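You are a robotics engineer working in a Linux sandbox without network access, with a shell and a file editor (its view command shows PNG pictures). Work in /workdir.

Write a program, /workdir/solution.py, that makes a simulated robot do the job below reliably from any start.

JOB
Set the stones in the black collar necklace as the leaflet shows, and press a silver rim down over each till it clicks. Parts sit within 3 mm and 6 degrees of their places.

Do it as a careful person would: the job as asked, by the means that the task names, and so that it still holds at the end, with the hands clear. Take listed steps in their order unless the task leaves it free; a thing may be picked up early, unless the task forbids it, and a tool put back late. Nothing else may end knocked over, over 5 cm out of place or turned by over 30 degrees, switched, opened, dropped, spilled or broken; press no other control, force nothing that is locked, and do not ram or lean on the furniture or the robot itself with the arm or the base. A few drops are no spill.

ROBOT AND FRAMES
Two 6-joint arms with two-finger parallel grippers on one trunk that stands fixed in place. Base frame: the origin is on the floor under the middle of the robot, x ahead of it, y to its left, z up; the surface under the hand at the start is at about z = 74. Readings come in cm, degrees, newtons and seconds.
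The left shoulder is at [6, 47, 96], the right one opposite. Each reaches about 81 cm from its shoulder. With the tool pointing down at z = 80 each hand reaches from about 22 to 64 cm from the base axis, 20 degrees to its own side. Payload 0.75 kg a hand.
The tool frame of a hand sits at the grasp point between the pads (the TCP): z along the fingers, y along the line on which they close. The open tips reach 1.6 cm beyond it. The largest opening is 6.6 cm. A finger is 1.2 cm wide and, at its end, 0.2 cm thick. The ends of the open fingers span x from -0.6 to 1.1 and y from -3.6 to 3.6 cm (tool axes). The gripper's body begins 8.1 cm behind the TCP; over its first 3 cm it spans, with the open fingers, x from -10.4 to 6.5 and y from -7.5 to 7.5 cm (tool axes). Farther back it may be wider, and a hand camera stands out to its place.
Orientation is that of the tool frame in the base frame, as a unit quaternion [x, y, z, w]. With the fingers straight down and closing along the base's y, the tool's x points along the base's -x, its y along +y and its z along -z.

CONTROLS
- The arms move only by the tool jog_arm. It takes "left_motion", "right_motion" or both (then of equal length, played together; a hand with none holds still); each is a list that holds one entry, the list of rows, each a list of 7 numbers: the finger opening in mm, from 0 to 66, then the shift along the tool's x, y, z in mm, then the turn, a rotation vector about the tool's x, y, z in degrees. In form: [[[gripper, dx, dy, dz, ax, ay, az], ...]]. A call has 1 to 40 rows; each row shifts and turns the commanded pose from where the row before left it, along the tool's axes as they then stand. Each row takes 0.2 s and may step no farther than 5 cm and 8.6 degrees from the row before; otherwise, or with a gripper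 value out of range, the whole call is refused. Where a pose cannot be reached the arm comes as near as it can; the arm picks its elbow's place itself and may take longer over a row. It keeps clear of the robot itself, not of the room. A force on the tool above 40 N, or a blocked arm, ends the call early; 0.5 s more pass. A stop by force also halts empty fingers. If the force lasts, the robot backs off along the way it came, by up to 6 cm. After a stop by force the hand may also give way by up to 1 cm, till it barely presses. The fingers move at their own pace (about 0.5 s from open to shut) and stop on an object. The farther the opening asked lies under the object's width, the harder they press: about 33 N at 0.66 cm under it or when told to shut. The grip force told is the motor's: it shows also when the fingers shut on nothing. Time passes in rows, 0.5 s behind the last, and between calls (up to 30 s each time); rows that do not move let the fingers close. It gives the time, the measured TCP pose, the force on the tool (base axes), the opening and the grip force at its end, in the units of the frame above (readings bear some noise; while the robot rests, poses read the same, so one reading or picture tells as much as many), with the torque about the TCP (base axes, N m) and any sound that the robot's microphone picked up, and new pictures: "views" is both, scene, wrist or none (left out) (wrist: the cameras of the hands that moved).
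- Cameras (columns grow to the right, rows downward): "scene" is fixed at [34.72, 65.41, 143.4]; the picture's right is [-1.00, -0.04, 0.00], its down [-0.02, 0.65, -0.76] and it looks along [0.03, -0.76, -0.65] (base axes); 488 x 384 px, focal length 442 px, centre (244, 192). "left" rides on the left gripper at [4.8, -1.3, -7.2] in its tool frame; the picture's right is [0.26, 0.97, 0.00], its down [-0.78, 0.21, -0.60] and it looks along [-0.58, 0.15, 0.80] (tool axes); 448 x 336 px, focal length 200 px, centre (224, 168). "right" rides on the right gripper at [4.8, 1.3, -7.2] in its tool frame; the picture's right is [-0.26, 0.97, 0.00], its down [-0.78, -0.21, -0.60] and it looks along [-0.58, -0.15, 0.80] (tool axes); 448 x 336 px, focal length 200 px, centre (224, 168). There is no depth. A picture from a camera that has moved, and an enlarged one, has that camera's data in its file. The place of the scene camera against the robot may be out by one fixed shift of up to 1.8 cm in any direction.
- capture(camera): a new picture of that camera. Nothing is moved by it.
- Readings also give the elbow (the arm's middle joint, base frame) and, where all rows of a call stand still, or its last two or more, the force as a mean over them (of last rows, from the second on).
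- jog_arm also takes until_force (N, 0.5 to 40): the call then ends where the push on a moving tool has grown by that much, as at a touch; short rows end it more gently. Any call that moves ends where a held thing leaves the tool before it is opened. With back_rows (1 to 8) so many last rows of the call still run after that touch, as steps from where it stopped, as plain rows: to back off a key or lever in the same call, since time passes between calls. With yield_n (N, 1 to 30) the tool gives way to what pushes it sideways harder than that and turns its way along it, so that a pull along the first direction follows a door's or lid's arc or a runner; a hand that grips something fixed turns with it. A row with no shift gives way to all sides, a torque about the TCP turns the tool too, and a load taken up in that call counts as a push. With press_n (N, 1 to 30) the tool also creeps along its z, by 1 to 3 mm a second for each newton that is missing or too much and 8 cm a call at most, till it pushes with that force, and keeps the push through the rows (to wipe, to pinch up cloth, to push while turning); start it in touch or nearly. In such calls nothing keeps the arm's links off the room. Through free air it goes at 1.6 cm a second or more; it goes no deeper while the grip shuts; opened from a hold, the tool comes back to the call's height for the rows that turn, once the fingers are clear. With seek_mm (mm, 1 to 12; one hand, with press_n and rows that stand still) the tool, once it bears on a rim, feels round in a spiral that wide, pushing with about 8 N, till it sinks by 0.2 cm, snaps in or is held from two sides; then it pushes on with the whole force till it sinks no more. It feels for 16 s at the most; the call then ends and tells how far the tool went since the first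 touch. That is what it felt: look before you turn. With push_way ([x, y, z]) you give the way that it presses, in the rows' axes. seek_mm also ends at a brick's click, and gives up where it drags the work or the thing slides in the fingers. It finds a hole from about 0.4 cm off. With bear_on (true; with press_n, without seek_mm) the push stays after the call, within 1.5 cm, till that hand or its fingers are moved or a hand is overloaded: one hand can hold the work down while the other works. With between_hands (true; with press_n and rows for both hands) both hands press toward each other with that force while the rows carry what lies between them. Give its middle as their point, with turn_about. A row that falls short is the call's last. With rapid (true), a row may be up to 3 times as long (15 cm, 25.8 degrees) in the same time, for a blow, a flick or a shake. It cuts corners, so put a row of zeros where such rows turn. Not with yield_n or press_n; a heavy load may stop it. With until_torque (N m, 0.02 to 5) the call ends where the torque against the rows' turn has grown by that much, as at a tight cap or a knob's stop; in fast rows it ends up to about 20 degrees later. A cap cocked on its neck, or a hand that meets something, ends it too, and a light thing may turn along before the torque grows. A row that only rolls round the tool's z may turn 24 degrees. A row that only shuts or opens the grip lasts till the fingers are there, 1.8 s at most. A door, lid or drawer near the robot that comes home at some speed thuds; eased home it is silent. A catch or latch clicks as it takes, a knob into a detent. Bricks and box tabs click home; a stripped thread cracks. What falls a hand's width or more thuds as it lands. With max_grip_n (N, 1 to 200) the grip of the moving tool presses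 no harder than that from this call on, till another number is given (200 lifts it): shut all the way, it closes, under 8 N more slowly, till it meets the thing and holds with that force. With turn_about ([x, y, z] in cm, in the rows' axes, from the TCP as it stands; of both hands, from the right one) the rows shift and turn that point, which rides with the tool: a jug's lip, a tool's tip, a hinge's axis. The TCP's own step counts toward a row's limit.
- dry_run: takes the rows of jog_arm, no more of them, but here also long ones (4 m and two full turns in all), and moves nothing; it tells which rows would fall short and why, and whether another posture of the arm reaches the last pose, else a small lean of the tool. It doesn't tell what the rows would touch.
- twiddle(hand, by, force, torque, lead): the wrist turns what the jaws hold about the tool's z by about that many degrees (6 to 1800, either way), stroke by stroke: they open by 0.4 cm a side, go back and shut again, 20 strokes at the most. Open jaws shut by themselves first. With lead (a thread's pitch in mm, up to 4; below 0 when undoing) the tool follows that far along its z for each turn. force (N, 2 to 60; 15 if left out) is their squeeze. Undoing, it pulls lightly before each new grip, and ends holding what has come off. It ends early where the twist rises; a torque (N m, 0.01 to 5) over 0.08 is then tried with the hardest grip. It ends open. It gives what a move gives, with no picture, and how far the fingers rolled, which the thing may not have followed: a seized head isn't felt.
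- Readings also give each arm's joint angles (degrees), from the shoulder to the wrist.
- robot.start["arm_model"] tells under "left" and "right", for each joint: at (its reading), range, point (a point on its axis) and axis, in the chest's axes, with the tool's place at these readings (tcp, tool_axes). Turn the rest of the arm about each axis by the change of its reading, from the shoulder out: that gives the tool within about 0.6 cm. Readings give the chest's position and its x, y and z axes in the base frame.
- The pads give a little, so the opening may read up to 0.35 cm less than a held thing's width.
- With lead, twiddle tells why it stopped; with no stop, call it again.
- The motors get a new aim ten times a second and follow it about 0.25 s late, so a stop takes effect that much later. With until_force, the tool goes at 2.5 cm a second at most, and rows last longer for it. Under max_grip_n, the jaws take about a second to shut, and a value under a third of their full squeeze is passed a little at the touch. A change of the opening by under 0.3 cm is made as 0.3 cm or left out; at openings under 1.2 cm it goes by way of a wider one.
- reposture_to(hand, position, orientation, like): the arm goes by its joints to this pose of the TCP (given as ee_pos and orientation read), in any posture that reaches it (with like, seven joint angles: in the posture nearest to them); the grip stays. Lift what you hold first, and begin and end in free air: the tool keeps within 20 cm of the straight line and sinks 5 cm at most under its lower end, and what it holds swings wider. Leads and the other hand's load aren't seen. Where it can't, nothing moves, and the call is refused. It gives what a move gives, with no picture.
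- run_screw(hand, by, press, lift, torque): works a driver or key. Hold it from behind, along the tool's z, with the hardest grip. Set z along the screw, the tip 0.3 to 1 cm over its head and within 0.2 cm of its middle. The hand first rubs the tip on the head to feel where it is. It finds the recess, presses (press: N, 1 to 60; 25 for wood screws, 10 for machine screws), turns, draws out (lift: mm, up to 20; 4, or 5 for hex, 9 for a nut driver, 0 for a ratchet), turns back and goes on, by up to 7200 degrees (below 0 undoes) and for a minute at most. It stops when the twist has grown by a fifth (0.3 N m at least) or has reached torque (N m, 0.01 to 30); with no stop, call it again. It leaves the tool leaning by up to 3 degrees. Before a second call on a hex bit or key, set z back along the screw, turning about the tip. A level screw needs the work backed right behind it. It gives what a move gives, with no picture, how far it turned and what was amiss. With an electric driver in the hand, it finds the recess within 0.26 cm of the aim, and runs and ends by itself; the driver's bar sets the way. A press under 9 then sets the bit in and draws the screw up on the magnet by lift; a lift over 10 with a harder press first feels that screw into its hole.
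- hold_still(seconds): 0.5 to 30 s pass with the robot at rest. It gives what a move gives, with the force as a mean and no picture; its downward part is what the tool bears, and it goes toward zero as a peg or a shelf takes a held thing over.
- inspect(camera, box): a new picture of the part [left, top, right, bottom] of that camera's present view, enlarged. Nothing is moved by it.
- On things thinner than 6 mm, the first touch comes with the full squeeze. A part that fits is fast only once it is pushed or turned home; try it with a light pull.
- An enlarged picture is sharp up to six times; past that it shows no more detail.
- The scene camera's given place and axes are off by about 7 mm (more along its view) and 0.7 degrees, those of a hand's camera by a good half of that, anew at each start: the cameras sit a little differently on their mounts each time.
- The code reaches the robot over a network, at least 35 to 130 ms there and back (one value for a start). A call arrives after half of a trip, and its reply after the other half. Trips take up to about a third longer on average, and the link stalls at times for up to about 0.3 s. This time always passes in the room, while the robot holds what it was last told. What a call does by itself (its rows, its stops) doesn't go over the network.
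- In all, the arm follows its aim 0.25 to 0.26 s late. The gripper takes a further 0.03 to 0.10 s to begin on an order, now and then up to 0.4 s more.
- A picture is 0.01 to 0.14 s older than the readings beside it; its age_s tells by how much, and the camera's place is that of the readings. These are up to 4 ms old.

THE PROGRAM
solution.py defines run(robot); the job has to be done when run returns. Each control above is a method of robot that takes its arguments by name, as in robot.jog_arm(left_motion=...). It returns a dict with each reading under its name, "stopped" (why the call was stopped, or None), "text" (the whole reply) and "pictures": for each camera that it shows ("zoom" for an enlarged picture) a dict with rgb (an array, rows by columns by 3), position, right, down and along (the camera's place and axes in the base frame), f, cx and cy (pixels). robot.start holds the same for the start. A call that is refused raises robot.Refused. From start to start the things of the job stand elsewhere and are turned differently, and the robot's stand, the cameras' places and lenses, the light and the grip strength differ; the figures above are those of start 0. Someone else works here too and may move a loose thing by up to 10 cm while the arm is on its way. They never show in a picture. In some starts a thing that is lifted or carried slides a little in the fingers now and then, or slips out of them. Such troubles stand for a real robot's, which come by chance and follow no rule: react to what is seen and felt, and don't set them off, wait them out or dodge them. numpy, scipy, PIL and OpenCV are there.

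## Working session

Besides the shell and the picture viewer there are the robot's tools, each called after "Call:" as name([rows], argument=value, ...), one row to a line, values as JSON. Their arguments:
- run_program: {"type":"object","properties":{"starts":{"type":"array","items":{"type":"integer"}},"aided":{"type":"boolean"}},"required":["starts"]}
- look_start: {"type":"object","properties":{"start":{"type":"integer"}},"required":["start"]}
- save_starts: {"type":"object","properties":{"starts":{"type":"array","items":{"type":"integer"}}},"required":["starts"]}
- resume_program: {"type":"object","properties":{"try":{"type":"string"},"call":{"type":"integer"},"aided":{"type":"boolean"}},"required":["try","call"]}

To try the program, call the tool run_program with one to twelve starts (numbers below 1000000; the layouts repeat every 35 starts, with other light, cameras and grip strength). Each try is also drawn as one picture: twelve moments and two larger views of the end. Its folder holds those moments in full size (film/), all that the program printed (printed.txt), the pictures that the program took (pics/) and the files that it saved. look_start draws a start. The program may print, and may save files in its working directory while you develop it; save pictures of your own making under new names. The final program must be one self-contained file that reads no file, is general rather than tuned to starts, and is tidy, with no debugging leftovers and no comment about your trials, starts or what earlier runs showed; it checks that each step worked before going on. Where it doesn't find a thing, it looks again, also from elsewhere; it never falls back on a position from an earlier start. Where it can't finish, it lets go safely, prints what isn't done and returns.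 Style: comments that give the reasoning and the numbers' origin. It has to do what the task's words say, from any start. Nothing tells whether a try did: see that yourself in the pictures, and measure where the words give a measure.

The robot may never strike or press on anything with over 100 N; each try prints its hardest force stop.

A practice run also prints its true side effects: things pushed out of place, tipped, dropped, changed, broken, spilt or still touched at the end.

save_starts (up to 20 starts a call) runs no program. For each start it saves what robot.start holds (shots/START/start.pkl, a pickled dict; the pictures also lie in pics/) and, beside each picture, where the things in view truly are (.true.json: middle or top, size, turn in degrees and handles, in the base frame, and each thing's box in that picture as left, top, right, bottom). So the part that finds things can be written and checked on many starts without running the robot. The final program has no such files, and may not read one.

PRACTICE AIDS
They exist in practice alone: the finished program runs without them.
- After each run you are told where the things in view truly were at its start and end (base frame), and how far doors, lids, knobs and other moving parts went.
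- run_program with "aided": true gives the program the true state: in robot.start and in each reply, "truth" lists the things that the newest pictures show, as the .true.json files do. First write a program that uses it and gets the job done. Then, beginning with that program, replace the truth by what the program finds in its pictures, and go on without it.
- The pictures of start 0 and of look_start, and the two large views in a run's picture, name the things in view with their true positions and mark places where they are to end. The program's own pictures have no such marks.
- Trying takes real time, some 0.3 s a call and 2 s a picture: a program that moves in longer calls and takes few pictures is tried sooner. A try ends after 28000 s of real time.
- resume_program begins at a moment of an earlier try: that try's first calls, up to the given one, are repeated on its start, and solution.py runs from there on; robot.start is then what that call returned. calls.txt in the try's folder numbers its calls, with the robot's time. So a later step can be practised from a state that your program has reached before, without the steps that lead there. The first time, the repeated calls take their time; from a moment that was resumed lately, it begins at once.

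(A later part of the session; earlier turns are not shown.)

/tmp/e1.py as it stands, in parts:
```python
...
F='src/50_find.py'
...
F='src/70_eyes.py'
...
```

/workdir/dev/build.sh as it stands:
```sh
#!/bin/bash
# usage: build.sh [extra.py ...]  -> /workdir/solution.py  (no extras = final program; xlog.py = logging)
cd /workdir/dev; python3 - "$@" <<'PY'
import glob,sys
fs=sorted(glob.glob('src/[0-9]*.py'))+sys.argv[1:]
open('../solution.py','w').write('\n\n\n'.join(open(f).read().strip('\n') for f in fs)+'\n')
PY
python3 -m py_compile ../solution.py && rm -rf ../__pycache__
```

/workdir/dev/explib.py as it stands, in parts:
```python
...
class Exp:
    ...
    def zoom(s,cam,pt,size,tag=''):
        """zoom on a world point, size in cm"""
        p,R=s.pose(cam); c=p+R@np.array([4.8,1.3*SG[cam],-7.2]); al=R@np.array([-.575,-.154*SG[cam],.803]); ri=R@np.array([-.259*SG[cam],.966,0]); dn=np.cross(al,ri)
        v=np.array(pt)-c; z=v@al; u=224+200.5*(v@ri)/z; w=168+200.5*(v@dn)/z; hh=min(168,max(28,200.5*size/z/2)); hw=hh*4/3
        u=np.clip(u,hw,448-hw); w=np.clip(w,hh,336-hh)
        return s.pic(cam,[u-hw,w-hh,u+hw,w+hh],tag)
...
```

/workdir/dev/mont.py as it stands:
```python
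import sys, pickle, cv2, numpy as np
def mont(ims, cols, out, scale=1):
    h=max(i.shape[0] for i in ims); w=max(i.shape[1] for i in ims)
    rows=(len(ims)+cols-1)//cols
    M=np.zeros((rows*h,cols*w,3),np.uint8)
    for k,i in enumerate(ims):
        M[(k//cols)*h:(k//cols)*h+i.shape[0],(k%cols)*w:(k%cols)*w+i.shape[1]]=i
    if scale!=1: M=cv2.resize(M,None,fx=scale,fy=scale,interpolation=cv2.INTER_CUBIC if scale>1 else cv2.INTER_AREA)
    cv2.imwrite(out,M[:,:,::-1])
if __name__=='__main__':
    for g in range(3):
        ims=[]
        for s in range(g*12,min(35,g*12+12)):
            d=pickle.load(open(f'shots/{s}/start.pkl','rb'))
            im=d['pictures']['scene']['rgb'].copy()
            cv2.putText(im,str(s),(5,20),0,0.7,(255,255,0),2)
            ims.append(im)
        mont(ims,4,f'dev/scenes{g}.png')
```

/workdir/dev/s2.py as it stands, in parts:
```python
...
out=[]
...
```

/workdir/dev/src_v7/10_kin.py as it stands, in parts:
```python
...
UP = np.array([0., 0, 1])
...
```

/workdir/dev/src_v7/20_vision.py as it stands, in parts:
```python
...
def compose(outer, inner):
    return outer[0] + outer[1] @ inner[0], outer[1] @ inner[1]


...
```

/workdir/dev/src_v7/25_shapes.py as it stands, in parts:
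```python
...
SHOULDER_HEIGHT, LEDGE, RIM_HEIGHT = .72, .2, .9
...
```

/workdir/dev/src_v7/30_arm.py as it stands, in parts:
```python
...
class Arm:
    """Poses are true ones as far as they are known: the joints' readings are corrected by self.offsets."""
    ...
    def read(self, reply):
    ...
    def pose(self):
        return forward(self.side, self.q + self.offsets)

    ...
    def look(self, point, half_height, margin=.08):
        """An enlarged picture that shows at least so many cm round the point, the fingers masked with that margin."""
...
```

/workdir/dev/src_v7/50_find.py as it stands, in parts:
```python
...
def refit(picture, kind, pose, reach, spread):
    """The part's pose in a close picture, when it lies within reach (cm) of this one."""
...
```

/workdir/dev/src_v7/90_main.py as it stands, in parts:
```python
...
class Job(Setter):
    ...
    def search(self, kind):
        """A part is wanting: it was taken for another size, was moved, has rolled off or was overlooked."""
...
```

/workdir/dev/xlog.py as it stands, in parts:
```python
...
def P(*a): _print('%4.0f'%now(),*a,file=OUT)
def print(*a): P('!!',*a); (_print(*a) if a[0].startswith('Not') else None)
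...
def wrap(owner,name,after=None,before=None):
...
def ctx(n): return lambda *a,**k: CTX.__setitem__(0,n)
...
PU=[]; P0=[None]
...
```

```bash
cd /workdir/dev; cat > lastpics.py <<'E'
import sys,glob,cv2,numpy as np
from mont import mont
# lastpics.py run cols first_call count : the program's pictures from that inspect call on
run,cols,first,count=sys.argv[1],*map(int,sys.argv[2:5])
calls=[l.split() for l in open(f'../runs/{run}/calls.txt') if 'inspect' in l]
fs=sorted(glob.glob(f'../runs/{run}/pics/*zoom.png'),key=lambda f:int(f.split('/')[-1].split('_')[0]))
assert len(calls)==len(fs),(len(calls),len(fs))
ims=[]
for c,f in [(c,f) for c,f in zip(calls,fs) if int(c[0])>=first][:count]:
    im=cv2.resize(cv2.imread(f)[...,::-1],(448,336)).copy(); cv2.putText(im,'%s %ss'%(c[0],c[1]),(3,14),0,.5,(255,255,0),1); ims.append(im)
mont(ims,cols,'m.png',1)
E
python3 lastpics.py 042_start121 3 641 6; cp m.png m1.png; grep -n inspect ../runs/042_start117/calls.txt | awk '$2>1085 && $2<1135' | head -3;  python3 lastpics.py 042_start117 3 715 9
```

```text
713:713 1085.8 s inspect
715:715 1087.5 s inspect
717:717 1089.2 s inspect
```

View /workdir/dev/m1.png

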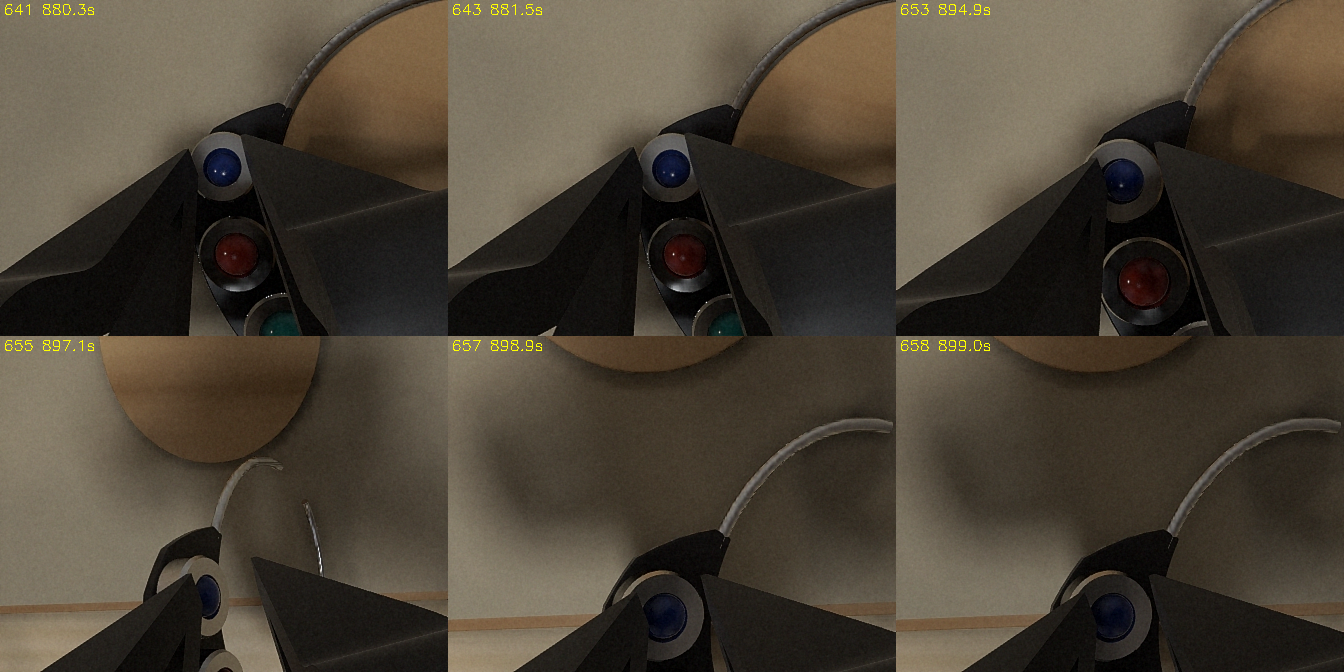

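View /workdir/dev/m.png

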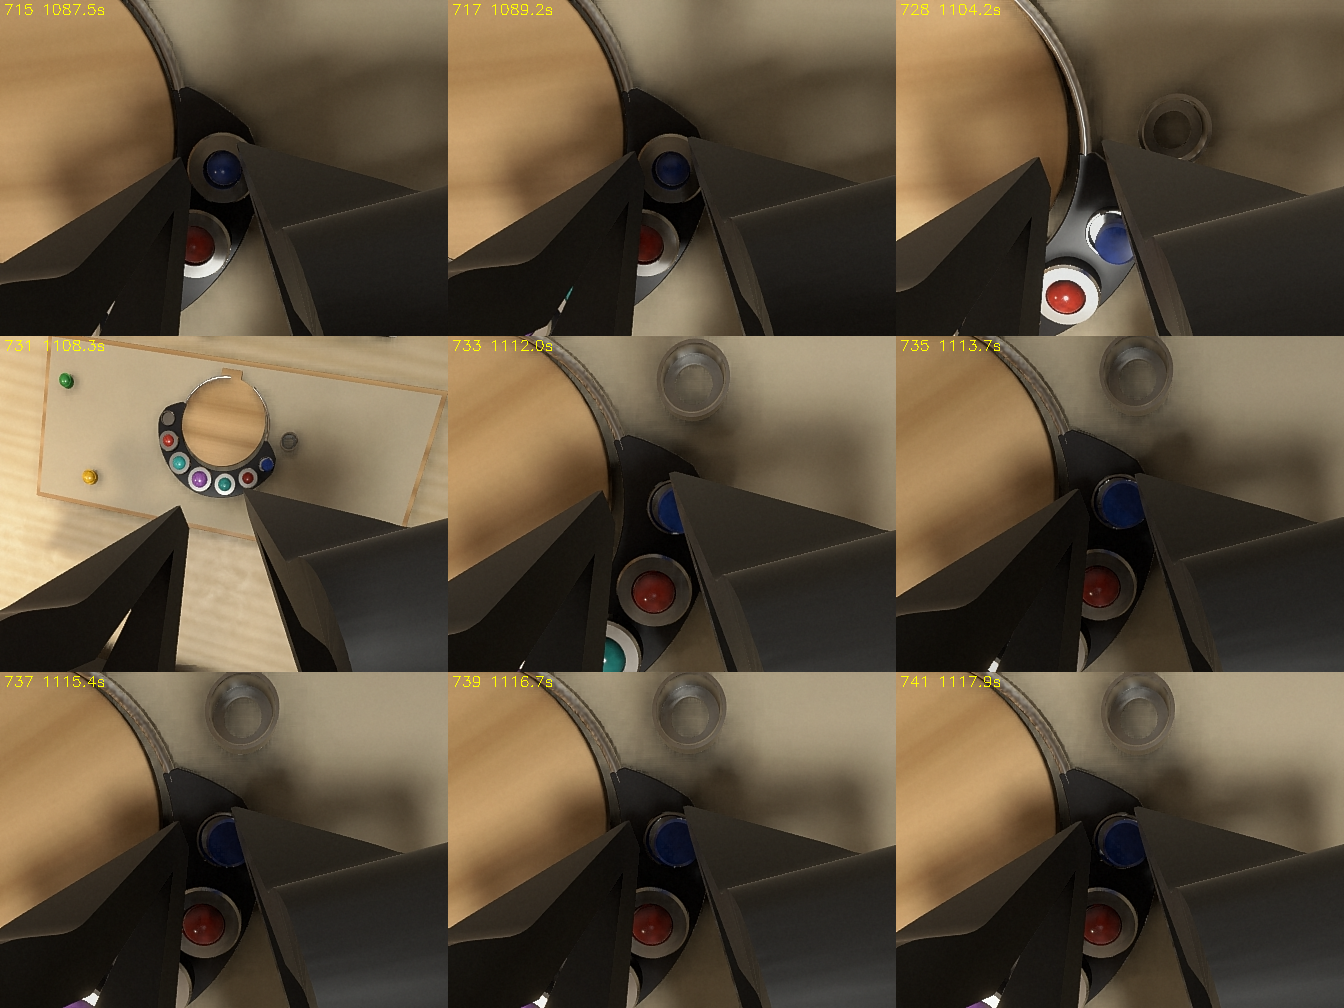

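```bash
cd /workdir/dev; python3 - <<'E'
import glob,cv2,numpy as np
from mont import mont
run='042_start121'
calls=[l.split() for l in open(f'../runs/{run}/calls.txt') if 'inspect' in l]
fs=sorted(glob.glob(f'../runs/{run}/pics/*zoom.png'),key=lambda f:int(f.split('/')[-1].split('_')[0]))
D={int(c[0]):f for c,f in zip(calls,fs)}
ims=[]
for c,(x,y) in ((643,(222,168)),(653,(222,180)),(655,(205,260)),(657,(215,275))):
    im=cv2.imread(D[c])[...,::-1]; s=im.shape[1]/448
    im=im[int((y-70)*s):int((y+60)*s),int((x-70)*s):int((x+70)*s)]
    im=(255*(cv2.resize(im,(640,594),interpolation=cv2.INTER_CUBIC)/255.)**.55).astype(np.uint8); ims.append(im)
mont(ims,2,'m.png',1)
E
grep -h "press tips" ../runs/0{27,28,29,35,39,41,42}_start*/out.txt | wc -l; for r in 039 042; do grep -h "press grip" ../runs/${r}_start*/out.txt | awk '{print $4}' | sort | uniq -c;  grep -h "press tips" ../runs/${r}_start*/out.txt | awk '{print $4}' | sort | uniq -c; done
```

```text
339
     71 False
      7 True
     69 True
     78 False
      5 True
      2 False
     77 True
```

View /workdir/dev/m.png

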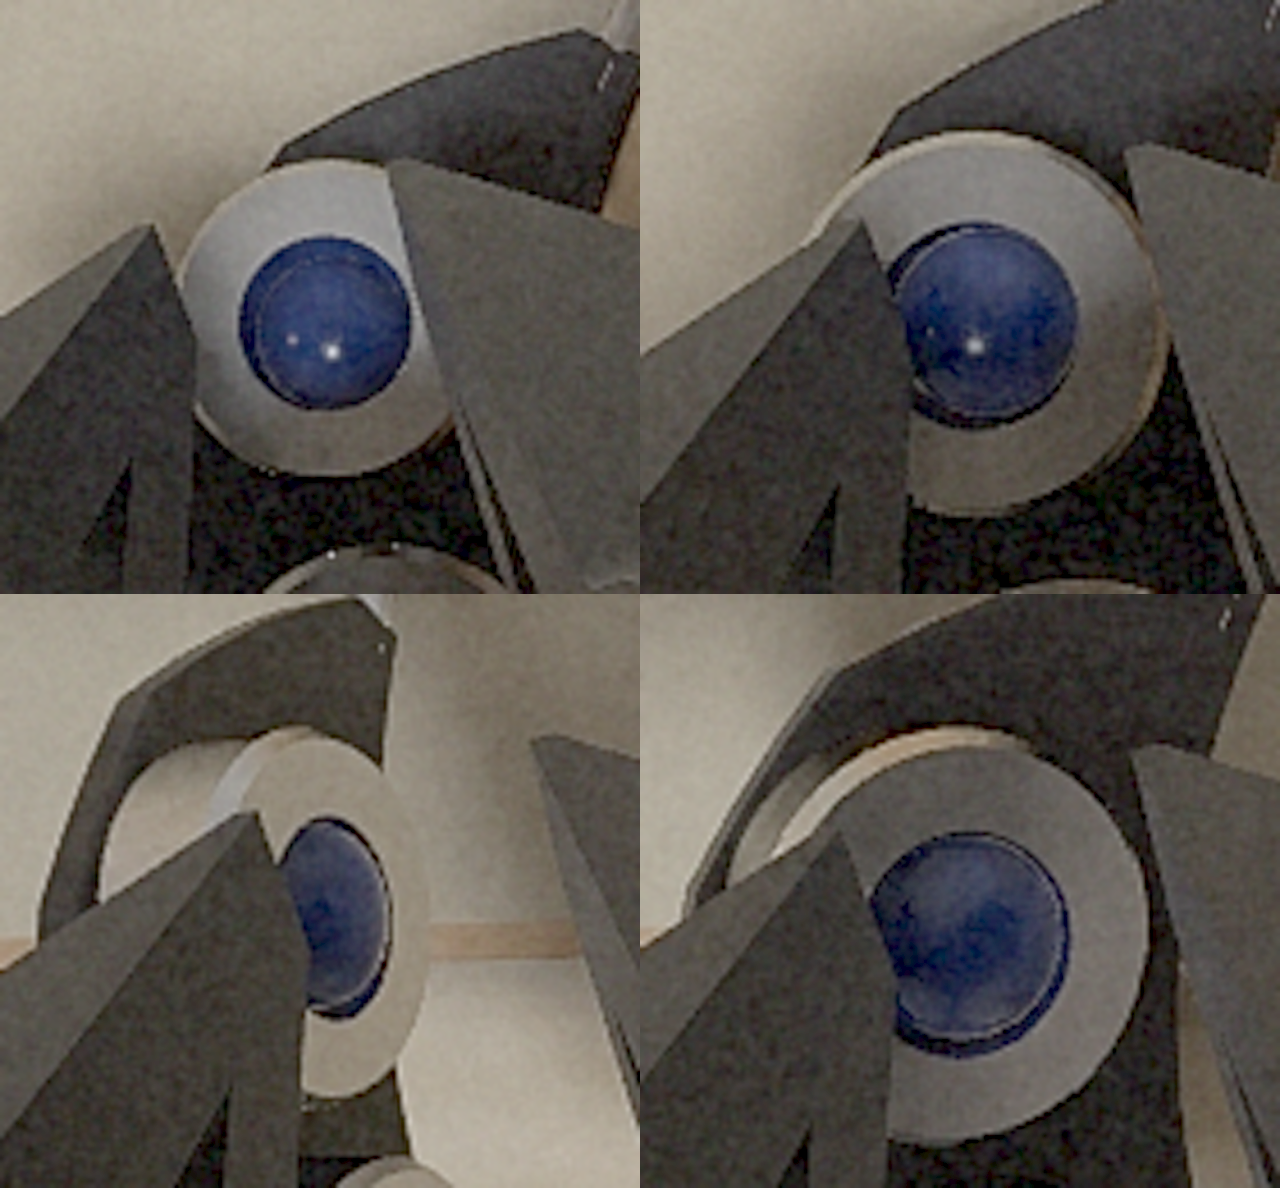

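```bash
cd /workdir/dev; cat > pstat.py <<'E'
import sys,glob,re,numpy as np
R=[]
for run in sys.argv[1:]:
  for f in sorted(glob.glob(f'../runs/{run}_start*/out.txt')):
    L=open(f).read().split('\n'); head=None; over=None
    for i,l in enumerate(L):
        if ' PRESS ' in l: head=l
        if ' over ' in l: over=l
        if 'press tips' in l and head:
            m=re.search(r'PRESS (\w+) rim cup (\S+) (\w+) lean (-?\d+)',head)
            st=re.findall(r'(\d+):z(\S+?),xy(\S+?),F(\d+)/(-?\d+)',l)
            if not st: continue
            o=[float(x) for x in re.search(r'\[(.*)\]',over).group(1).split()]
            R.append((float(st[-1][2]),float(st[-1][1]),int(st[-1][0]),m.group(1),m.group(2),m.group(3),int(m.group(4)),l.split()[3],f.split('/')[2],l.split()[0],np.hypot(*o[:2]),float(st[0][1])))
R.sort(reverse=True)
for r in R[:25]: print(*['%.2f'%x if isinstance(x,float) else x for x in r])
xy=np.array([r[0] for r in R]); print(len(R),'xy pct',np.percentile(xy,[10,50,75,90,97]))
for n in (3,10,16,21,25,28):
    s=[r for r in R if r[2]==n]
    if s: print(n,len(s),'xy',np.percentile([r[0] for r in s],[50,90]),'z',np.percentile([r[1] for r in s],[10,50,90]))
for n in sorted({r[6] for r in R}):
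    s=[r for r in R if r[6]==n]; print('lean',n,len(s),np.percentile([r[0] for r in s],[50,90]).round(2))
E
python3 pstat.py 027 028 029 035 039 041 042
```

```text
1.10 -0.37 21 tiny 73.95 left 27 True 035_start53 977 0.12 0.01
0.99 -1.11 21 tiny -73.95 right 27 False 042_start117 1131 0.04 -0.01
0.95 -0.69 16 tiny -73.95 right 21 True 039_start104 1603 0.13 -0.37
0.52 -0.35 25 small 51.45 left 21 False 035_start48 898 0.11 -0.19
0.51 -0.23 16 small -51.45 left 39 True 042_start114 915 0.11 -0.08
0.49 -0.38 16 tiny 73.95 right 33 True 042_start121 895 0.09 -0.09
0.47 -0.25 21 medium 27 right 21 True 042_start121 619 0.07 -0.09
0.45 -0.18 16 tiny 73.95 right 27 True 039_start105 1045 0.08 -0.03
0.45 -0.40 21 tiny 73.95 left 21 True 027_start12 1148 0.10 -0.24
0.44 -0.43 28 tiny -73.95 right 21 False 042_start117 1104 0.03 -0.24
0.43 -0.19 16 tiny -73.95 right 33 True 042_start110 936 0.12 -0.05
0.42 -0.19 16 large 0 right 27 True 027_start12 508 0.12 -0.02
0.42 -0.21 16 small 51.45 left 27 True 035_start65 822 0.10 -0.02
0.41 -0.37 16 tiny 73.95 left 9 True 039_start109 1141 0.07 -0.26
0.41 -0.53 29 small 51.45 left 21 False 035_start48 871 0.11 -0.11
0.40 -0.14 16 tiny 73.95 left 33 True 028_start23 872 0.12 -0.02
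0.39 -0.26 16 small -51.45 left 39 True 028_start9 915 0.07 -0.03
0.39 -0.29 16 small 51.45 left 21 True 035_start68 875 0.03 -0.05
0.39 -0.32 16 small 51.45 left 27 True 042_start112 844 0.00 -0.21
0.38 -0.19 16 tiny -73.95 right 39 True 042_start114 1047 0.07 -0.03
0.38 -0.21 16 medium 27 left 27 True 035_start77 725 0.11 -0.02
0.38 -0.24 16 small -51.45 right 39 True 039_start100 875 0.12 -0.03
0.38 -0.25 16 small 51.45 left 33 True 028_start23 790 0.09 -0.04
0.37 -0.11 16 small -51.45 right 27 True 028_start4 746 0.12 -0.01
0.37 -0.14 16 tiny 73.95 left 33 True 028_start11 990 0.05 0.01
339 xy pct [0.06   0.16   0.24   0.342  0.4286]
10 94 xy [0.1   0.204] z [-0.18 -0.13 -0.1 ]
16 227 xy [0.19  0.354] z [-0.21  -0.15  -0.106]
21 14 xy [0.225 0.834] z [-0.391 -0.175 -0.103]
25 2 xy [0.38  0.492] z [-0.348 -0.34  -0.332]
28 1 xy [0.44 0.44] z [-0.43 -0.43 -0.43]
lean -15 1 [0.24 0.24]
lean -9 9 [0.07 0.08]
lean 9 16 [0.06 0.1 ]
lean 15 4 [0.04 0.12]
lean 21 154 [0.13 0.27]
lean 27 96 [0.19 0.35]
lean 33 42 [0.24 0.37]
lean 39 17 [0.32 0.38]
```

```bash
cd /workdir/dev; ls -la --time-style=full-iso ../runs/042_start1{10,11,12,22}/out.txt; cat mkres.py; cat > x19.py <<'E'
# pictures during tip presses
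_push0=Arm.push; RIMNOW=[None]
def seen(a,tag):
    rim=RIMNOW[0]; s=JOB[0]
    if rim is None or s.part: return
    top=compose(a.pose,(s.held[0],np.eye(3)))[0]
    pic=a.look(top,2.2,.03)
    guess=(top-RIM_HEIGHT*UP,np.eye(3))
    f=refit(pic,rim.kind,guess,.7,[.4,.4,.15,2,2,2])
    d=(compose(f.pose,(RIM_HEIGHT*UP,np.eye(3)))[0]-top)
    ty=pic.tool[1][:,1]; tx=np.cross(ty,UP); 
    P('     AT',tag,'#%d'%(len(LOG)-1),fs(f),'rim-tips x %.2f y %.2f z %.2f'%(d@tx,d@ty,d[2]),'read',np.array([(a.pose[0]-P0[0])@v for v in (tx,ty,UP)]) if P0[0] is not None else '','dq',a.q-Q0[0],'w %.2f'%(a.width-a.opening),'F',a.force.round(0),'SNAP'*a.clicked)
Q0=[None]
def push(a,n,anchor):
    if not PU: Q0[0]=a.q; P0[0]=a.pose[0]; seen(a,'0')
    _push0(a,n,anchor); seen(a,n)
Arm.push=push
wrap(Arm,'relax',lambda r,a: seen(a,'relaxed'))
wrap(Setter,'press',lambda *a: RIMNOW.__setitem__(0,None),lambda s,rim,*a: (RIMNOW.__setitem__(0,rim),ctx('pressing')()))
E
python3 mkres.py 042_start121 637; ./build.sh xlog.py xres.py x19.py
```

```text
-rw-r--r-- 1 agent agent 24002 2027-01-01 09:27:03.795733026 +0000 ../runs/042_start110/out.txt
-rw-r--r-- 1 agent agent 29240 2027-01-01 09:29:15.659907157 +0000 ../runs/042_start111/out.txt
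-rw-r--r-- 1 agent agent 24352 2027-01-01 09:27:12.999733466 +0000 ../runs/042_start112/out.txt
-rw-r--r-- 1 agent agent 23249 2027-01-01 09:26:43.871732074 +0000 ../runs/042_start122/out.txt
import sys,pickle,base64,glob
d=glob.glob(f'/workdir/runs/*{sys.argv[1]}')[-1]; n=int(sys.argv[2]); S=pickle.load(open(d+'/states.pkl','rb'))
open('xres.py','w').write('RESUME=%d,%r\n'%(n,base64.b64encode(S[n])))
```

```bash
cd /workdir/dev; ./build.sh xlog.py x19.py
```

```text
(no output)
```

Call:
run_program(starts=[117,121,114,123,124,125])

```text
start 117: the program ran to its end; ended at 1206 s after 843 calls; force stops 0; side effects: none; picture: runs/043_start117/film.png
truly, at the start (base frame, cm): large purple stone middle [55.2, 15.7, 75.8], turned 96.0 degrees; medium teal stone middle [42.0, -7.9, 75.7], turned 142.0 degrees; medium teal stone middle [60.0, 12.3, 75.7], turned 25.0 degrees; small red stone middle [63.5, 16.3, 75.7], turned 10.0 degrees; small red stone middle [28.4, 13.6, 74.6], turned 108.0 degrees; tiny blue stone middle [39.3, 8.3, 74.5], turned -61.0 degrees; tiny blue stone middle [42.6, 32.6, 74.5], turned -79.0 degrees; large silver rim middle [44.2, -20.3, 75.5], turned 27.0 degrees; medium silver rim middle [47.7, -28.5, 75.3], turned -8.0 degrees; medium silver rim middle [63.3, -23.3, 75.5], turned -70.0 degrees; small silver rim middle [36.0, -15.2, 74.4], turned 0.0 degrees; small silver rim middle [40.9, 3.5, 75.2], turned -128.0 degrees; tiny silver rim middle [45.8, -14.6, 75.5], turned -157.0 degrees; tiny silver rim middle [39.0, -3.6, 74.4], turned -133.0 degrees; medium yellow stone middle [46.0, 18.8, 75.7], turned -90.0 degrees; small green stone middle [59.0, 24.1, 75.7], turned -90.0 degrees
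truly, at the end (base frame, cm): large purple stone middle [49.1, -0.1, 76.2], turned 67.0 degrees; medium teal stone middle [50.1, -3.7, 76.1], turned -157.0 degrees; medium teal stone middle [49.9, 3.5, 76.1], turned 20.0 degrees; small red stone middle [52.0, 6.1, 76.1], turned -59.0 degrees; small red stone middle [52.2, -6.2, 76.1], turned 16.0 degrees; tiny blue stone middle [55.0, -7.6, 76.0], turned 156.0 degrees; tiny blue stone middle [54.8, 7.5, 76.0], turned 47.0 degrees; large silver rim middle [49.1, -0.1, 75.9], turned 140.0 degrees; medium silver rim middle [50.0, -3.7, 75.9], turned 156.0 degrees; medium silver rim middle [49.9, 3.5, 75.9], turned 18.0 degrees; small silver rim middle [52.2, -6.3, 75.9], turned -80.0 degrees; small silver rim middle [52.0, 6.1, 75.9], turned -39.0 degrees; tiny silver rim middle [54.7, 7.6, 75.9], turned -175.0 degrees; tiny silver rim middle [54.9, -7.6, 75.9], turned 145.0 degrees; black collar necklace middle [55.2, 0.0, 75.5], turned -89.0 degrees; collar stone board middle [53.5, 0.0, 74.8], turned -90.0 degrees

start 121: the program ran to its end; ended at 885 s after 676 calls; force stops 0; side effects: none; picture: runs/043_start121/film.png
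truly, at the start (base frame, cm): large purple stone middle [33.4, 9.7, 74.7], turned 162.0 degrees; medium teal stone middle [32.1, 16.5, 74.6], turned 8.0 degrees; medium teal stone middle [59.4, -19.8, 75.7], turned 101.0 degrees; small red stone middle [37.7, 19.7, 75.7], turned 149.0 degrees; small red stone middle [25.7, 14.9, 74.6], turned -109.0 degrees; tiny blue stone middle [59.3, 11.2, 75.6], turned -94.0 degrees; tiny blue stone middle [50.6, 18.7, 75.6], turned -90.0 degrees; large silver rim middle [40.1, -37.3, 74.4], turned -89.0 degrees; medium silver rim middle [35.9, -12.6, 75.2], turned 78.0 degrees; medium silver rim middle [36.0, -3.3, 75.3], turned -22.0 degrees; small silver rim middle [34.3, -24.8, 74.4], turned -75.0 degrees; small silver rim middle [58.8, -35.7, 74.4], turned 76.0 degrees; tiny silver rim middle [49.7, -17.6, 75.5], turned -164.0 degrees; tiny silver rim middle [54.3, -17.8, 75.5], turned 34.0 degrees; medium yellow stone middle [41.0, 13.8, 75.7], turned -90.0 degrees; black collar necklace middle [50.2, -5.0, 75.5], turned -90.0 degrees
truly, at the end (base frame, cm): large purple stone middle [44.1, -4.8, 76.2], turned -95.0 degrees; medium teal stone middle [45.1, -1.2, 76.1], turned 104.0 degrees; medium teal stone middle [44.9, -8.3, 76.1], turned 55.0 degrees; small red stone middle [47.3, 1.3, 76.1], turned -100.0 degrees; small red stone middle [46.9, -11.1, 76.1], turned -82.0 degrees; tiny blue stone middle [49.6, -12.5, 76.0], turned 16.0 degrees; tiny blue stone middle [50.2, 2.6, 76.0], turned -163.0 degrees; large silver rim middle [44.2, -4.7, 75.9], turned 148.0 degrees; medium silver rim middle [44.9, -8.3, 75.9], turned -153.0 degrees; medium silver rim middle [45.1, -1.2, 75.9], turned -112.0 degrees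; small silver rim middle [47.3, 1.3, 75.9], turned 124.0 degrees; small silver rim middle [46.9, -11.0, 75.9], turned -59.0 degrees; tiny silver rim middle [50.1, 2.7, 75.9], turned 135.0 degrees; tiny silver rim middle [49.6, -12.5, 75.9], turned 40.0 degrees; black collar necklace middle [50.2, -4.9, 75.5], turned -92.0 degrees; collar stone board middle [48.5, -5.0, 74.8], turned -90.0 degrees

start 114: the program ran to its end; ended at 1046 s after 734 calls; force stops 0; side effects: none; picture: runs/043_start114/film.png
truly, at the start (base frame, cm): large purple stone middle [56.4, 27.2, 75.8], turned -32.0 degrees; medium teal stone middle [51.0, 30.3, 75.7], turned -73.0 degrees; medium teal stone middle [55.1, 22.0, 75.7], turned -139.0 degrees; small red stone middle [58.0, 40.9, 74.6], turned 88.0 degrees; small red stone middle [53.7, 35.4, 74.6], turned -64.0 degrees; tiny blue stone middle [47.3, 22.5, 75.6], turned 80.0 degrees; tiny blue stone middle [48.9, 38.7, 74.5], turned -170.0 degrees; large silver rim middle [47.3, -23.4, 75.1], turned 117.0 degrees; medium silver rim middle [55.4, -22.7, 75.5], turned -40.0 degrees; medium silver rim middle [61.5, 22.0, 75.5], turned 65.0 degrees; small silver rim middle [45.9, 0.1, 75.2], turned 82.0 degrees; small silver rim middle [40.3, -6.3, 74.4], turned 115.0 degrees; tiny silver rim middle [38.2, -13.7, 74.4], turned 168.0 degrees; tiny silver rim middle [68.0, -17.2, 75.5], turned -35.0 degrees; black collar necklace middle [60.2, 5.0, 75.5], turned -90.0 degrees; collar stone board middle [58.5, 5.0, 74.8], turned -90.0 degrees
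truly, at the end (base frame, cm): large purple stone middle [54.1, 5.2, 76.2], turned -110.0 degrees; medium teal stone middle [55.1, 8.8, 76.1], turned 172.0 degrees; medium teal stone middle [54.8, 1.6, 76.1], turned -53.0 degrees; small red stone middle [57.3, 11.4, 76.1], turned -7.0 degrees; small red stone middle [56.9, -1.0, 76.1], turned -161.0 degrees; tiny blue stone middle [59.6, -2.5, 76.0], turned 61.0 degrees; tiny blue stone middle [60.1, 12.7, 76.0], turned -28.0 degrees; large silver rim middle [54.1, 5.2, 75.9], turned -101.0 degrees; medium silver rim middle [54.9, 1.6, 75.9], turned -101.0 degrees; medium silver rim middle [55.1, 8.8, 75.9], turned -29.0 degrees; small silver rim middle [57.3, 11.3, 75.9], turned -105.0 degrees; small silver rim middle [56.9, -1.0, 75.9], turned 106.0 degrees; tiny silver rim middle [60.1, 12.6, 75.9], turned -116.0 degrees; tiny silver rim middle [59.6, -2.5, 75.9], turned -29.0 degrees; black collar necklace middle [60.2, 5.0, 75.5], turned -92.0 degrees; collar stone board middle [58.5, 5.0, 74.8], turned -90.0 degrees

start 123: the program ran to its end; ended at 1093 s after 769 calls; force stops 0; side effects: none; picture: runs/043_start123/film.png
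truly, at the start (base frame, cm): large purple stone middle [69.2, 30.9, 75.8], turned 78.0 degrees; medium teal stone middle [38.2, 29.2, 74.6], turned -136.0 degrees; medium teal stone middle [38.9, 23.5, 74.6], turned 75.0 degrees; small red stone middle [56.8, 25.8, 75.7], turned -147.0 degrees; small red stone middle [70.4, 24.7, 75.7], turned 93.0 degrees; tiny blue stone middle [51.6, 18.9, 75.6], turned 36.0 degrees; tiny blue stone middle [47.5, 8.6, 75.6], turned -144.0 degrees; large silver rim middle [40.1, 9.2, 74.4], turned -157.0 degrees; medium silver rim middle [53.0, -21.9, 75.5], turned 69.0 degrees; medium silver rim middle [37.6, 0.5, 74.4], turned -115.0 degrees; small silver rim middle [46.0, -4.0, 75.2], turned -53.0 degrees; small silver rim middle [51.9, -16.6, 75.5], turned -13.0 degrees; tiny silver rim middle [61.0, -15.0, 75.5], turned 21.0 degrees; tiny silver rim middle [58.2, -27.0, 74.4], turned -28.0 degrees; medium yellow stone middle [51.0, 23.8, 75.7], turned -90.0 degrees; small green stone middle [64.0, 29.1, 75.7], turned -90.0 degrees
truly, at the end (base frame, cm): large purple stone middle [54.1, 5.2, 76.2], turned 54.0 degrees; medium teal stone middle [55.0, 8.8, 76.1], turned 105.0 degrees; medium teal stone middle [54.9, 1.6, 76.1], turned -63.0 degrees; small red stone middle [57.2, 11.3, 76.1], turned -46.0 degrees; small red stone middle [57.0, -1.1, 76.1], turned 48.0 degrees; tiny blue stone middle [60.0, 12.7, 76.0], turned -41.0 degrees; tiny blue stone middle [59.7, -2.5, 76.0], turned -129.0 degrees; large silver rim middle [54.1, 5.2, 75.9], turned 126.0 degrees; medium silver rim middle [54.9, 1.6, 75.9], turned 5.0 degrees; medium silver rim middle [55.0, 8.7, 75.9], turned -112.0 degrees; small silver rim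 middle [57.2, 11.3, 75.9], turned 114.0 degrees; small silver rim middle [57.0, -1.1, 75.9], turned 98.0 degrees; tiny silver rim middle [60.0, 12.6, 75.9], turned -94.0 degrees; tiny silver rim middle [59.7, -2.5, 75.9], turned -97.0 degrees; black collar necklace middle [60.2, 5.0, 75.5], turned -91.0 degrees; collar stone board middle [58.5, 5.0, 74.8], turned -90.0 degrees

start 124: the program ran to its end; ended at 967 s after 734 calls; force stops 0; side effects: none; picture: runs/043_start124/film.png
truly, at the start (base frame, cm): large purple stone middle [59.2, 29.6, 75.8], turned 178.0 degrees; medium teal stone middle [36.9, 29.3, 75.7], turned -33.0 degrees; medium teal stone middle [27.9, 24.1, 74.6], turned -158.0 degrees; small red stone middle [51.8, 36.3, 74.6], turned -75.0 degrees; small red stone middle [40.6, 40.0, 74.6], turned 26.0 degrees; tiny blue stone middle [58.6, -11.6, 75.6], turned 59.0 degrees; tiny blue stone middle [42.9, 17.8, 75.6], turned -128.0 degrees; large silver rim middle [43.2, -33.6, 74.4], turned -132.0 degrees; medium silver rim middle [53.8, -28.3, 74.4], turned -72.0 degrees; medium silver rim middle [49.9, -21.8, 75.5], turned -76.0 degrees; small silver rim middle [46.3, -26.9, 74.4], turned 85.0 degrees; small silver rim middle [38.2, 14.2, 75.5], turned 11.0 degrees; tiny silver rim middle [35.9, -10.2, 75.1], turned -146.0 degrees; tiny silver rim middle [50.9, -12.8, 75.5], turned -99.0 degrees; black collar necklace middle [50.2, 5.0, 75.5], turned -90.0 degrees; collar stone board middle [48.5, 5.0, 74.8], turned -90.0 degrees
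truly, at the end (base frame, cm): large purple stone middle [44.1, 4.9, 76.2], turned 150.0 degrees; medium teal stone middle [44.9, 8.4, 76.1], turned 117.0 degrees; medium teal stone middle [45.0, 1.3, 76.1], turned 30.0 degrees; small red stone middle [47.2, -1.3, 76.1], turned 116.0 degrees; small red stone middle [47.0, 11.1, 76.1], turned 125.0 degrees; tiny blue stone middle [50.0, -2.7, 76.0], turned 130.0 degrees; tiny blue stone middle [49.8, 12.5, 76.0], turned 45.0 degrees; large silver rim middle [44.1, 4.9, 75.9], turned 131.0 degrees; medium silver rim middle [45.0, 1.3, 75.9], turned 89.0 degrees; medium silver rim middle [44.9, 8.5, 75.9], turned 67.0 degrees; small silver rim middle [47.2, -1.3, 75.9], turned 2.0 degrees; small silver rim middle [47.0, 11.1, 75.9], turned 154.0 degrees; tiny silver rim middle [49.7, 12.5, 75.9], turned 9.0 degrees; tiny silver rim middle [50.0, -2.6, 75.9], turned -100.0 degrees; black collar necklace middle [50.2, 5.0, 75.5], turned -89.0 degrees; collar stone board middle [48.5, 5.0, 74.8], turned -90.0 degrees

start 125: the program ran to its end; ended at 1177 s after 851 calls; force stops 0; side effects: none; picture: runs/043_start125/film.png
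truly, at the start (base frame, cm): large purple stone middle [54.9, 12.0, 75.8], turned -143.0 degrees; medium teal stone middle [39.6, 1.8, 75.7], turned -75.0 degrees; medium teal stone middle [34.1, 10.1, 74.6], turned -172.0 degrees; small red stone middle [48.7, 16.1, 75.7], turned 109.0 degrees; small red stone middle [40.0, 25.2, 74.6], turned 78.0 degrees; tiny blue stone middle [33.9, 6.3, 74.5], turned -173.0 degrees; tiny blue stone middle [30.2, 12.6, 74.5], turned -142.0 degrees; large silver rim middle [47.5, -18.5, 75.5], turned -90.0 degrees; medium silver rim middle [30.6, -9.5, 74.4], turned -168.0 degrees; medium silver rim middle [37.6, -15.7, 75.5], turned -43.0 degrees; small silver rim middle [53.9, -33.5, 75.3], turned 73.0 degrees; small silver rim middle [45.4, -25.1, 75.5], turned -20.0 degrees; tiny silver rim middle [54.6, -25.0, 75.5], turned 12.0 degrees; tiny silver rim middle [59.3, -17.8, 75.5], turned 179.0 degrees; black collar necklace middle [50.2, -5.0, 75.5], turned -90.0 degrees; medium yellow stone middle [41.0, 13.8, 75.7], turned -90.0 degrees
truly, at the end (base frame, cm): large purple stone middle [44.2, -5.2, 76.2], turned -172.0 degrees; medium teal stone middle [45.0, -1.6, 76.1], turned -20.0 degrees; medium teal stone middle [45.2, -8.8, 76.1], turned 154.0 degrees; small red stone middle [47.4, -11.3, 76.1], turned 179.0 degrees; small red stone middle [47.0, 1.0, 76.1], turned -80.0 degrees; tiny blue stone middle [50.1, -12.7, 76.0], turned 113.0 degrees; tiny blue stone middle [49.7, 2.5, 76.0], turned 113.0 degrees; large silver rim middle [44.2, -5.2, 75.9], turned 69.0 degrees; medium silver rim middle [44.9, -1.6, 75.9], turned -6.0 degrees; medium silver rim middle [45.1, -8.8, 75.9], turned -93.0 degrees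; small silver rim middle [47.0, 1.0, 75.9], turned -134.0 degrees; small silver rim middle [47.3, -11.3, 75.9], turned -55.0 degrees; tiny silver rim middle [50.1, -12.7, 75.9], turned 86.0 degrees; tiny silver rim middle [49.7, 2.5, 75.9], turned -111.0 degrees; black collar necklace middle [50.3, -5.1, 75.5], turned -88.0 degrees; collar stone board middle [48.5, -5.0, 74.8], turned -90.0 degrees
```

```bash
cd /workdir/dev; cat > pstat2.py <<'E'
import sys,glob,re,numpy as np
for run in sys.argv[1:]:
  for f in sorted(glob.glob(f'../runs/{run}_start*/out.txt')):
    L=open(f).read().split('\n'); head=None; at=[]
    for l in L:
        if ' PRESS ' in l: head=re.search(r'PRESS (\w+) rim cup (\S+) (\w+) lean (-?\d+)',l).groups(); at=[]
        m=re.search(r'AT (\S+) #\d+ (\S+)/\S+ rim-tips x (\S+) y (\S+) z (\S+) read \[(.*?)\]',l)
        if m: at.append((m.group(1),float(m.group(2)),*map(float,m.groups()[2:5]),[float(x) for x in m.group(6).split()]))
        if 'press tips' in l:
            print(f.split('/')[2][-3:],head[0][:3],'%4.0f'%float(head[1]),head[2][0],'%3s'%head[3],' | '.join('%s%s %5.2f %5.2f'%(a[0][:2],'?' if a[1]<.5 else ':',a[2],a[3]) for a in at),' rd',' '.join('%.2f'%x for x in at[-2][5]),'z %.2f %.2f'%(at[1][4],at[-2][4]))
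E
python3 pstat2.py 043
```

```text
114 lar    0 l  27 0:  0.08  0.05 | 3:  0.10  0.06 | 10:  0.04  0.05 | 16: -0.09 -0.00 | re: -0.05  0.06  rd 0.17 0.07 -0.20 z -0.00 0.02
114 med   27 l  21 0:  0.04  0.04 | 3:  0.04  0.04 | 10:  0.05  0.04 | 16: -0.16 -0.11 | re: -0.12 -0.12  rd 0.20 0.19 -0.22 z 0.17 0.06
114 med  -27 r  39 0:  0.24 -0.04 | 3:  0.28 -0.02 | 10:  0.14  0.03 | 16:  0.01  0.08 | re:  0.09  0.14  rd 0.27 -0.12 -0.17 z 0.07 0.09
114 sma   51 l  21 0:  0.05 -0.08 | 3:  0.05 -0.09 | 10: -0.04 -0.06 | 16: -0.25  0.15 | re: -0.18  0.14  rd 0.28 -0.21 -0.21 z 0.21 0.20
114 sma  -51 l  39 0:  0.14 -0.07 | 3:  0.13 -0.05 | 10: -0.01 -0.01 | 16: -0.29  0.21 | re: -0.31  0.24  rd 0.47 -0.23 -0.28 z -0.02 0.10
114 tin  -74 r  39 0:  0.17  0.12 | 3:  0.18  0.12 | 10:  0.16  0.11 | 16: -0.07  0.05 | re: -0.02  0.04  rd 0.26 0.13 -0.16 z 0.15 0.00
117 lar    0 r  27 0:  0.03  0.06 | 3:  0.04  0.07 | 10:  0.04  0.05 | re:  0.13  0.14  rd 0.04 0.03 -0.09 z 0.12 0.09
117 med  -27 r  21 0:  0.02  0.02 | 3:  0.02  0.02 | 10:  0.02  0.01 | 16: -0.03  0.03 | re:  0.02 -0.01  rd 0.05 -0.08 -0.18 z 0.13 -0.01
117 med   27 r  33 0:  0.02  0.00 | 3:  0.06  0.01 | 10:  0.06  0.01 | 16:  0.01  0.01 | re:  0.03  0.00  rd 0.25 -0.09 -0.20 z 0.06 -0.01
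117 sma  -51 r  21 0:  0.05  0.04 | 3:  0.09 -0.07 | 10:  0.04 -0.04 | re:  0.10 -0.08  rd 0.02 0.02 -0.19 z 0.14 0.14
117 sma   51 l  27 0:  0.03  0.00 | 3:  0.03  0.00 | 10: -0.05 -0.02 | 16: -0.12 -0.06 | re: -0.12 -0.04  rd 0.16 0.15 -0.13 z 0.16 0.18
117 tin  -74 r  21 0:  0.01  0.13 | 3:  0.05  0.16 | 10:  0.06  0.14 | 16: -0.11  0.09 | re: -0.12  0.02  rd 0.11 0.07 -0.19 z 0.18 0.21
117 tin   74 l  21 0:  0.06 -0.10 | 3:  0.07 -0.10 | 10:  0.07 -0.10 | 16:  0.03 -0.10 | re:  0.02 -0.10  rd 0.09 -0.07 -0.13 z 0.18 0.23
121 lar    0 r  21 0: -0.03 -0.01 | 3: -0.02 -0.01 | 10: -0.04 -0.01 | re:  0.02  0.01  rd 0.06 0.06 -0.13 z -0.05 -0.02
121 med  -27 r  21 0: -0.06  0.04 | 3: -0.05  0.04 | 10: -0.04  0.04 | 16: -0.05  0.03 | re: -0.06  0.04  rd -0.02 0.07 -0.14 z -0.07 -0.12
121 med   27 r  21 0:  0.06 -0.02 | 3:  0.10 -0.09 | 10:  0.10 -0.09 | 16:  0.02 -0.08 | re:  0.03 -0.11  rd 0.15 -0.05 -0.16 z 0.08 -0.07
121 sma  -51 r  21 0: -0.07  0.11 | 3: -0.07  0.12 | 10: -0.07  0.05 | re: -0.15  0.13  rd -0.03 0.05 -0.17 z 0.13 -0.11
121 sma   51 r  27 0: -0.05  0.02 | 3: -0.02  0.05 | 10: -0.05  0.04 | 16: -0.30 -0.21 | re: -0.31 -0.26  rd 0.24 0.30 -0.20 z 0.13 0.12
121 tin   74 r  33 0:  0.06 -0.00 | 3:  0.10  0.01 | 10:  0.05  0.00 | 16: -0.15 -0.11 | re: -0.20 -0.20  rd 0.22 0.18 -0.18 z 0.12 0.17
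123 lar    0 l  27 0: -0.05 -0.00 | 3:  0.02 -0.04 | 10:  0.01 -0.03 | 16: -0.32  0.02 | re: -0.32  0.01  rd 0.33 -0.12 -0.13 z -0.06 0.02
123 med   27 l  27 0:  0.04  0.02 | 3:  0.05  0.02 | 10:  0.05  0.02 | 16: -0.21 -0.18 | re: -0.14 -0.17  rd 0.28 0.23 -0.13 z -0.04 0.04
123 med  -27 r  39 0:  0.13  0.12 | 3:  0.14  0.11 | 10: -0.10  0.18 | re: -0.11  0.14  rd 0.24 -0.06 -0.14 z 0.07 0.05
123 sma  -51 r  33 0:  0.07 -0.08 | 3:  0.09 -0.10 | 10: -0.04 -0.09 | 16: -0.37 -0.04 | re: -0.39 -0.05  rd 0.46 -0.01 -0.19 z 0.08 0.11
123 sma   51 l  27 0:  0.00  0.09 | 3:  0.01  0.08 | 10: -0.06  0.11 | 16: -0.27  0.18 | re: -0.28  0.18  rd 0.27 -0.24 -0.11 z 0.04 0.06
123 tin  -74 r  39 0:  0.05 -0.01 | 3:  0.05 -0.01 | 10: -0.24 -0.03 | re: -0.18  0.05  rd 0.28 0.07 -0.13 z 0.04 0.02
123 tin   74 l  27 0:  0.17 -0.07 | 3:  0.18 -0.07 | 10:  0.04 -0.07 | re:  0.03 -0.07  rd 0.15 -0.08 -0.13 z 0.15 0.12
124 lar    0 r  27 0: -0.08 -0.03 | 3: -0.07 -0.03 | 10: -0.08 -0.03 | 16: -0.15 -0.00 | re: -0.19 -0.01  rd 0.17 -0.06 -0.18 z -0.05 -0.02
124 med  -27 r  21 0: -0.02  0.00 | 3: -0.01  0.00 | 10: -0.02 -0.00 | 16: -0.19  0.05 | re:  0.00 -0.08  rd 0.21 -0.06 -0.19 z 0.09 -0.01
124 med   27 r  33 0:  0.05 -0.09 | 3:  0.07 -0.09 | 10:  0.04 -0.09 | re:  0.19 -0.10  rd 0.05 0.02 -0.15 z 0.02 0.02
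124 sma  -51 r  21 0:  0.05 -0.06 | 3: -0.00 -0.08 | 10: -0.16 -0.02 | 16: -0.28  0.00 | re: -0.29 -0.03  rd 0.29 -0.08 -0.25 z -0.08 -0.03
124 sma   51 l  21 0: -0.06 -0.09 | 3: -0.06 -0.09 | 10: -0.09 -0.12 | re: -0.09 -0.08  rd 0.05 0.04 -0.09 z 0.11 0.06
124 tin  -74 r  27 0:  0.13  0.12 | 3:  0.14  0.14 | 10:  0.06  0.12 | re:  0.07  0.09  rd 0.10 0.06 -0.20 z 0.10 0.15
124 tin   74 l  21 0: -0.02 -0.06 | 3:  0.08 -0.17 | 10:  0.08 -0.16 | re:  0.10 -0.16  rd 0.01 0.07 -0.16 z 0.18 0.01
125 lar    0 r  21 0:  0.04  0.06 | 3:  0.04  0.06 | 10:  0.05  0.05 | 16:  0.01  0.06 | re:  0.01  0.05  rd 0.14 -0.04 -0.12 z 0.12 0.04
125 med  -27 r  21 0: -0.09 -0.19 | 3: -0.21 -0.13 | 10: -0.25 -0.11 | re: -0.23 -0.22  rd 0.16 -0.08 -0.37 z 0.14 0.19
125 med   27 r  21 0:  0.02  0.03 | 3:  0.04  0.02 | 10:  0.03  0.02 | 16:  0.01  0.01 | re: -0.00  0.02  rd 0.26 -0.11 -0.14 z 0.15 -0.01
125 sma  -51 r  21 0: -0.02 -0.08 | 3: -0.02 -0.08 | 10: -0.05 -0.07 | re: -0.04 -0.19  rd 0.08 -0.01 -0.13 z 0.16 0.15
125 sma   51 r  27 0: -0.02  0.02 | 3: -0.01  0.02 | 10: -0.05  0.02 | re: -0.04  0.02  rd 0.09 -0.05 -0.10 z 0.19 0.19
125 tin  -74 r  21 0:  0.07  0.06 | 3:  0.07  0.07 | 10:  0.10  0.05 | 16:  0.06  0.03 | re:  0.02  0.05  rd 0.15 0.09 -0.15 z 0.22 -0.04
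125 tin   74 r  33 0:  0.08  0.06 | 3:  0.12  0.05 | 10:  0.09  0.06 | 16: -0.10  0.09 | re: -0.10  0.08  rd 0.29 -0.10 -0.13 z 0.18 0.21
```

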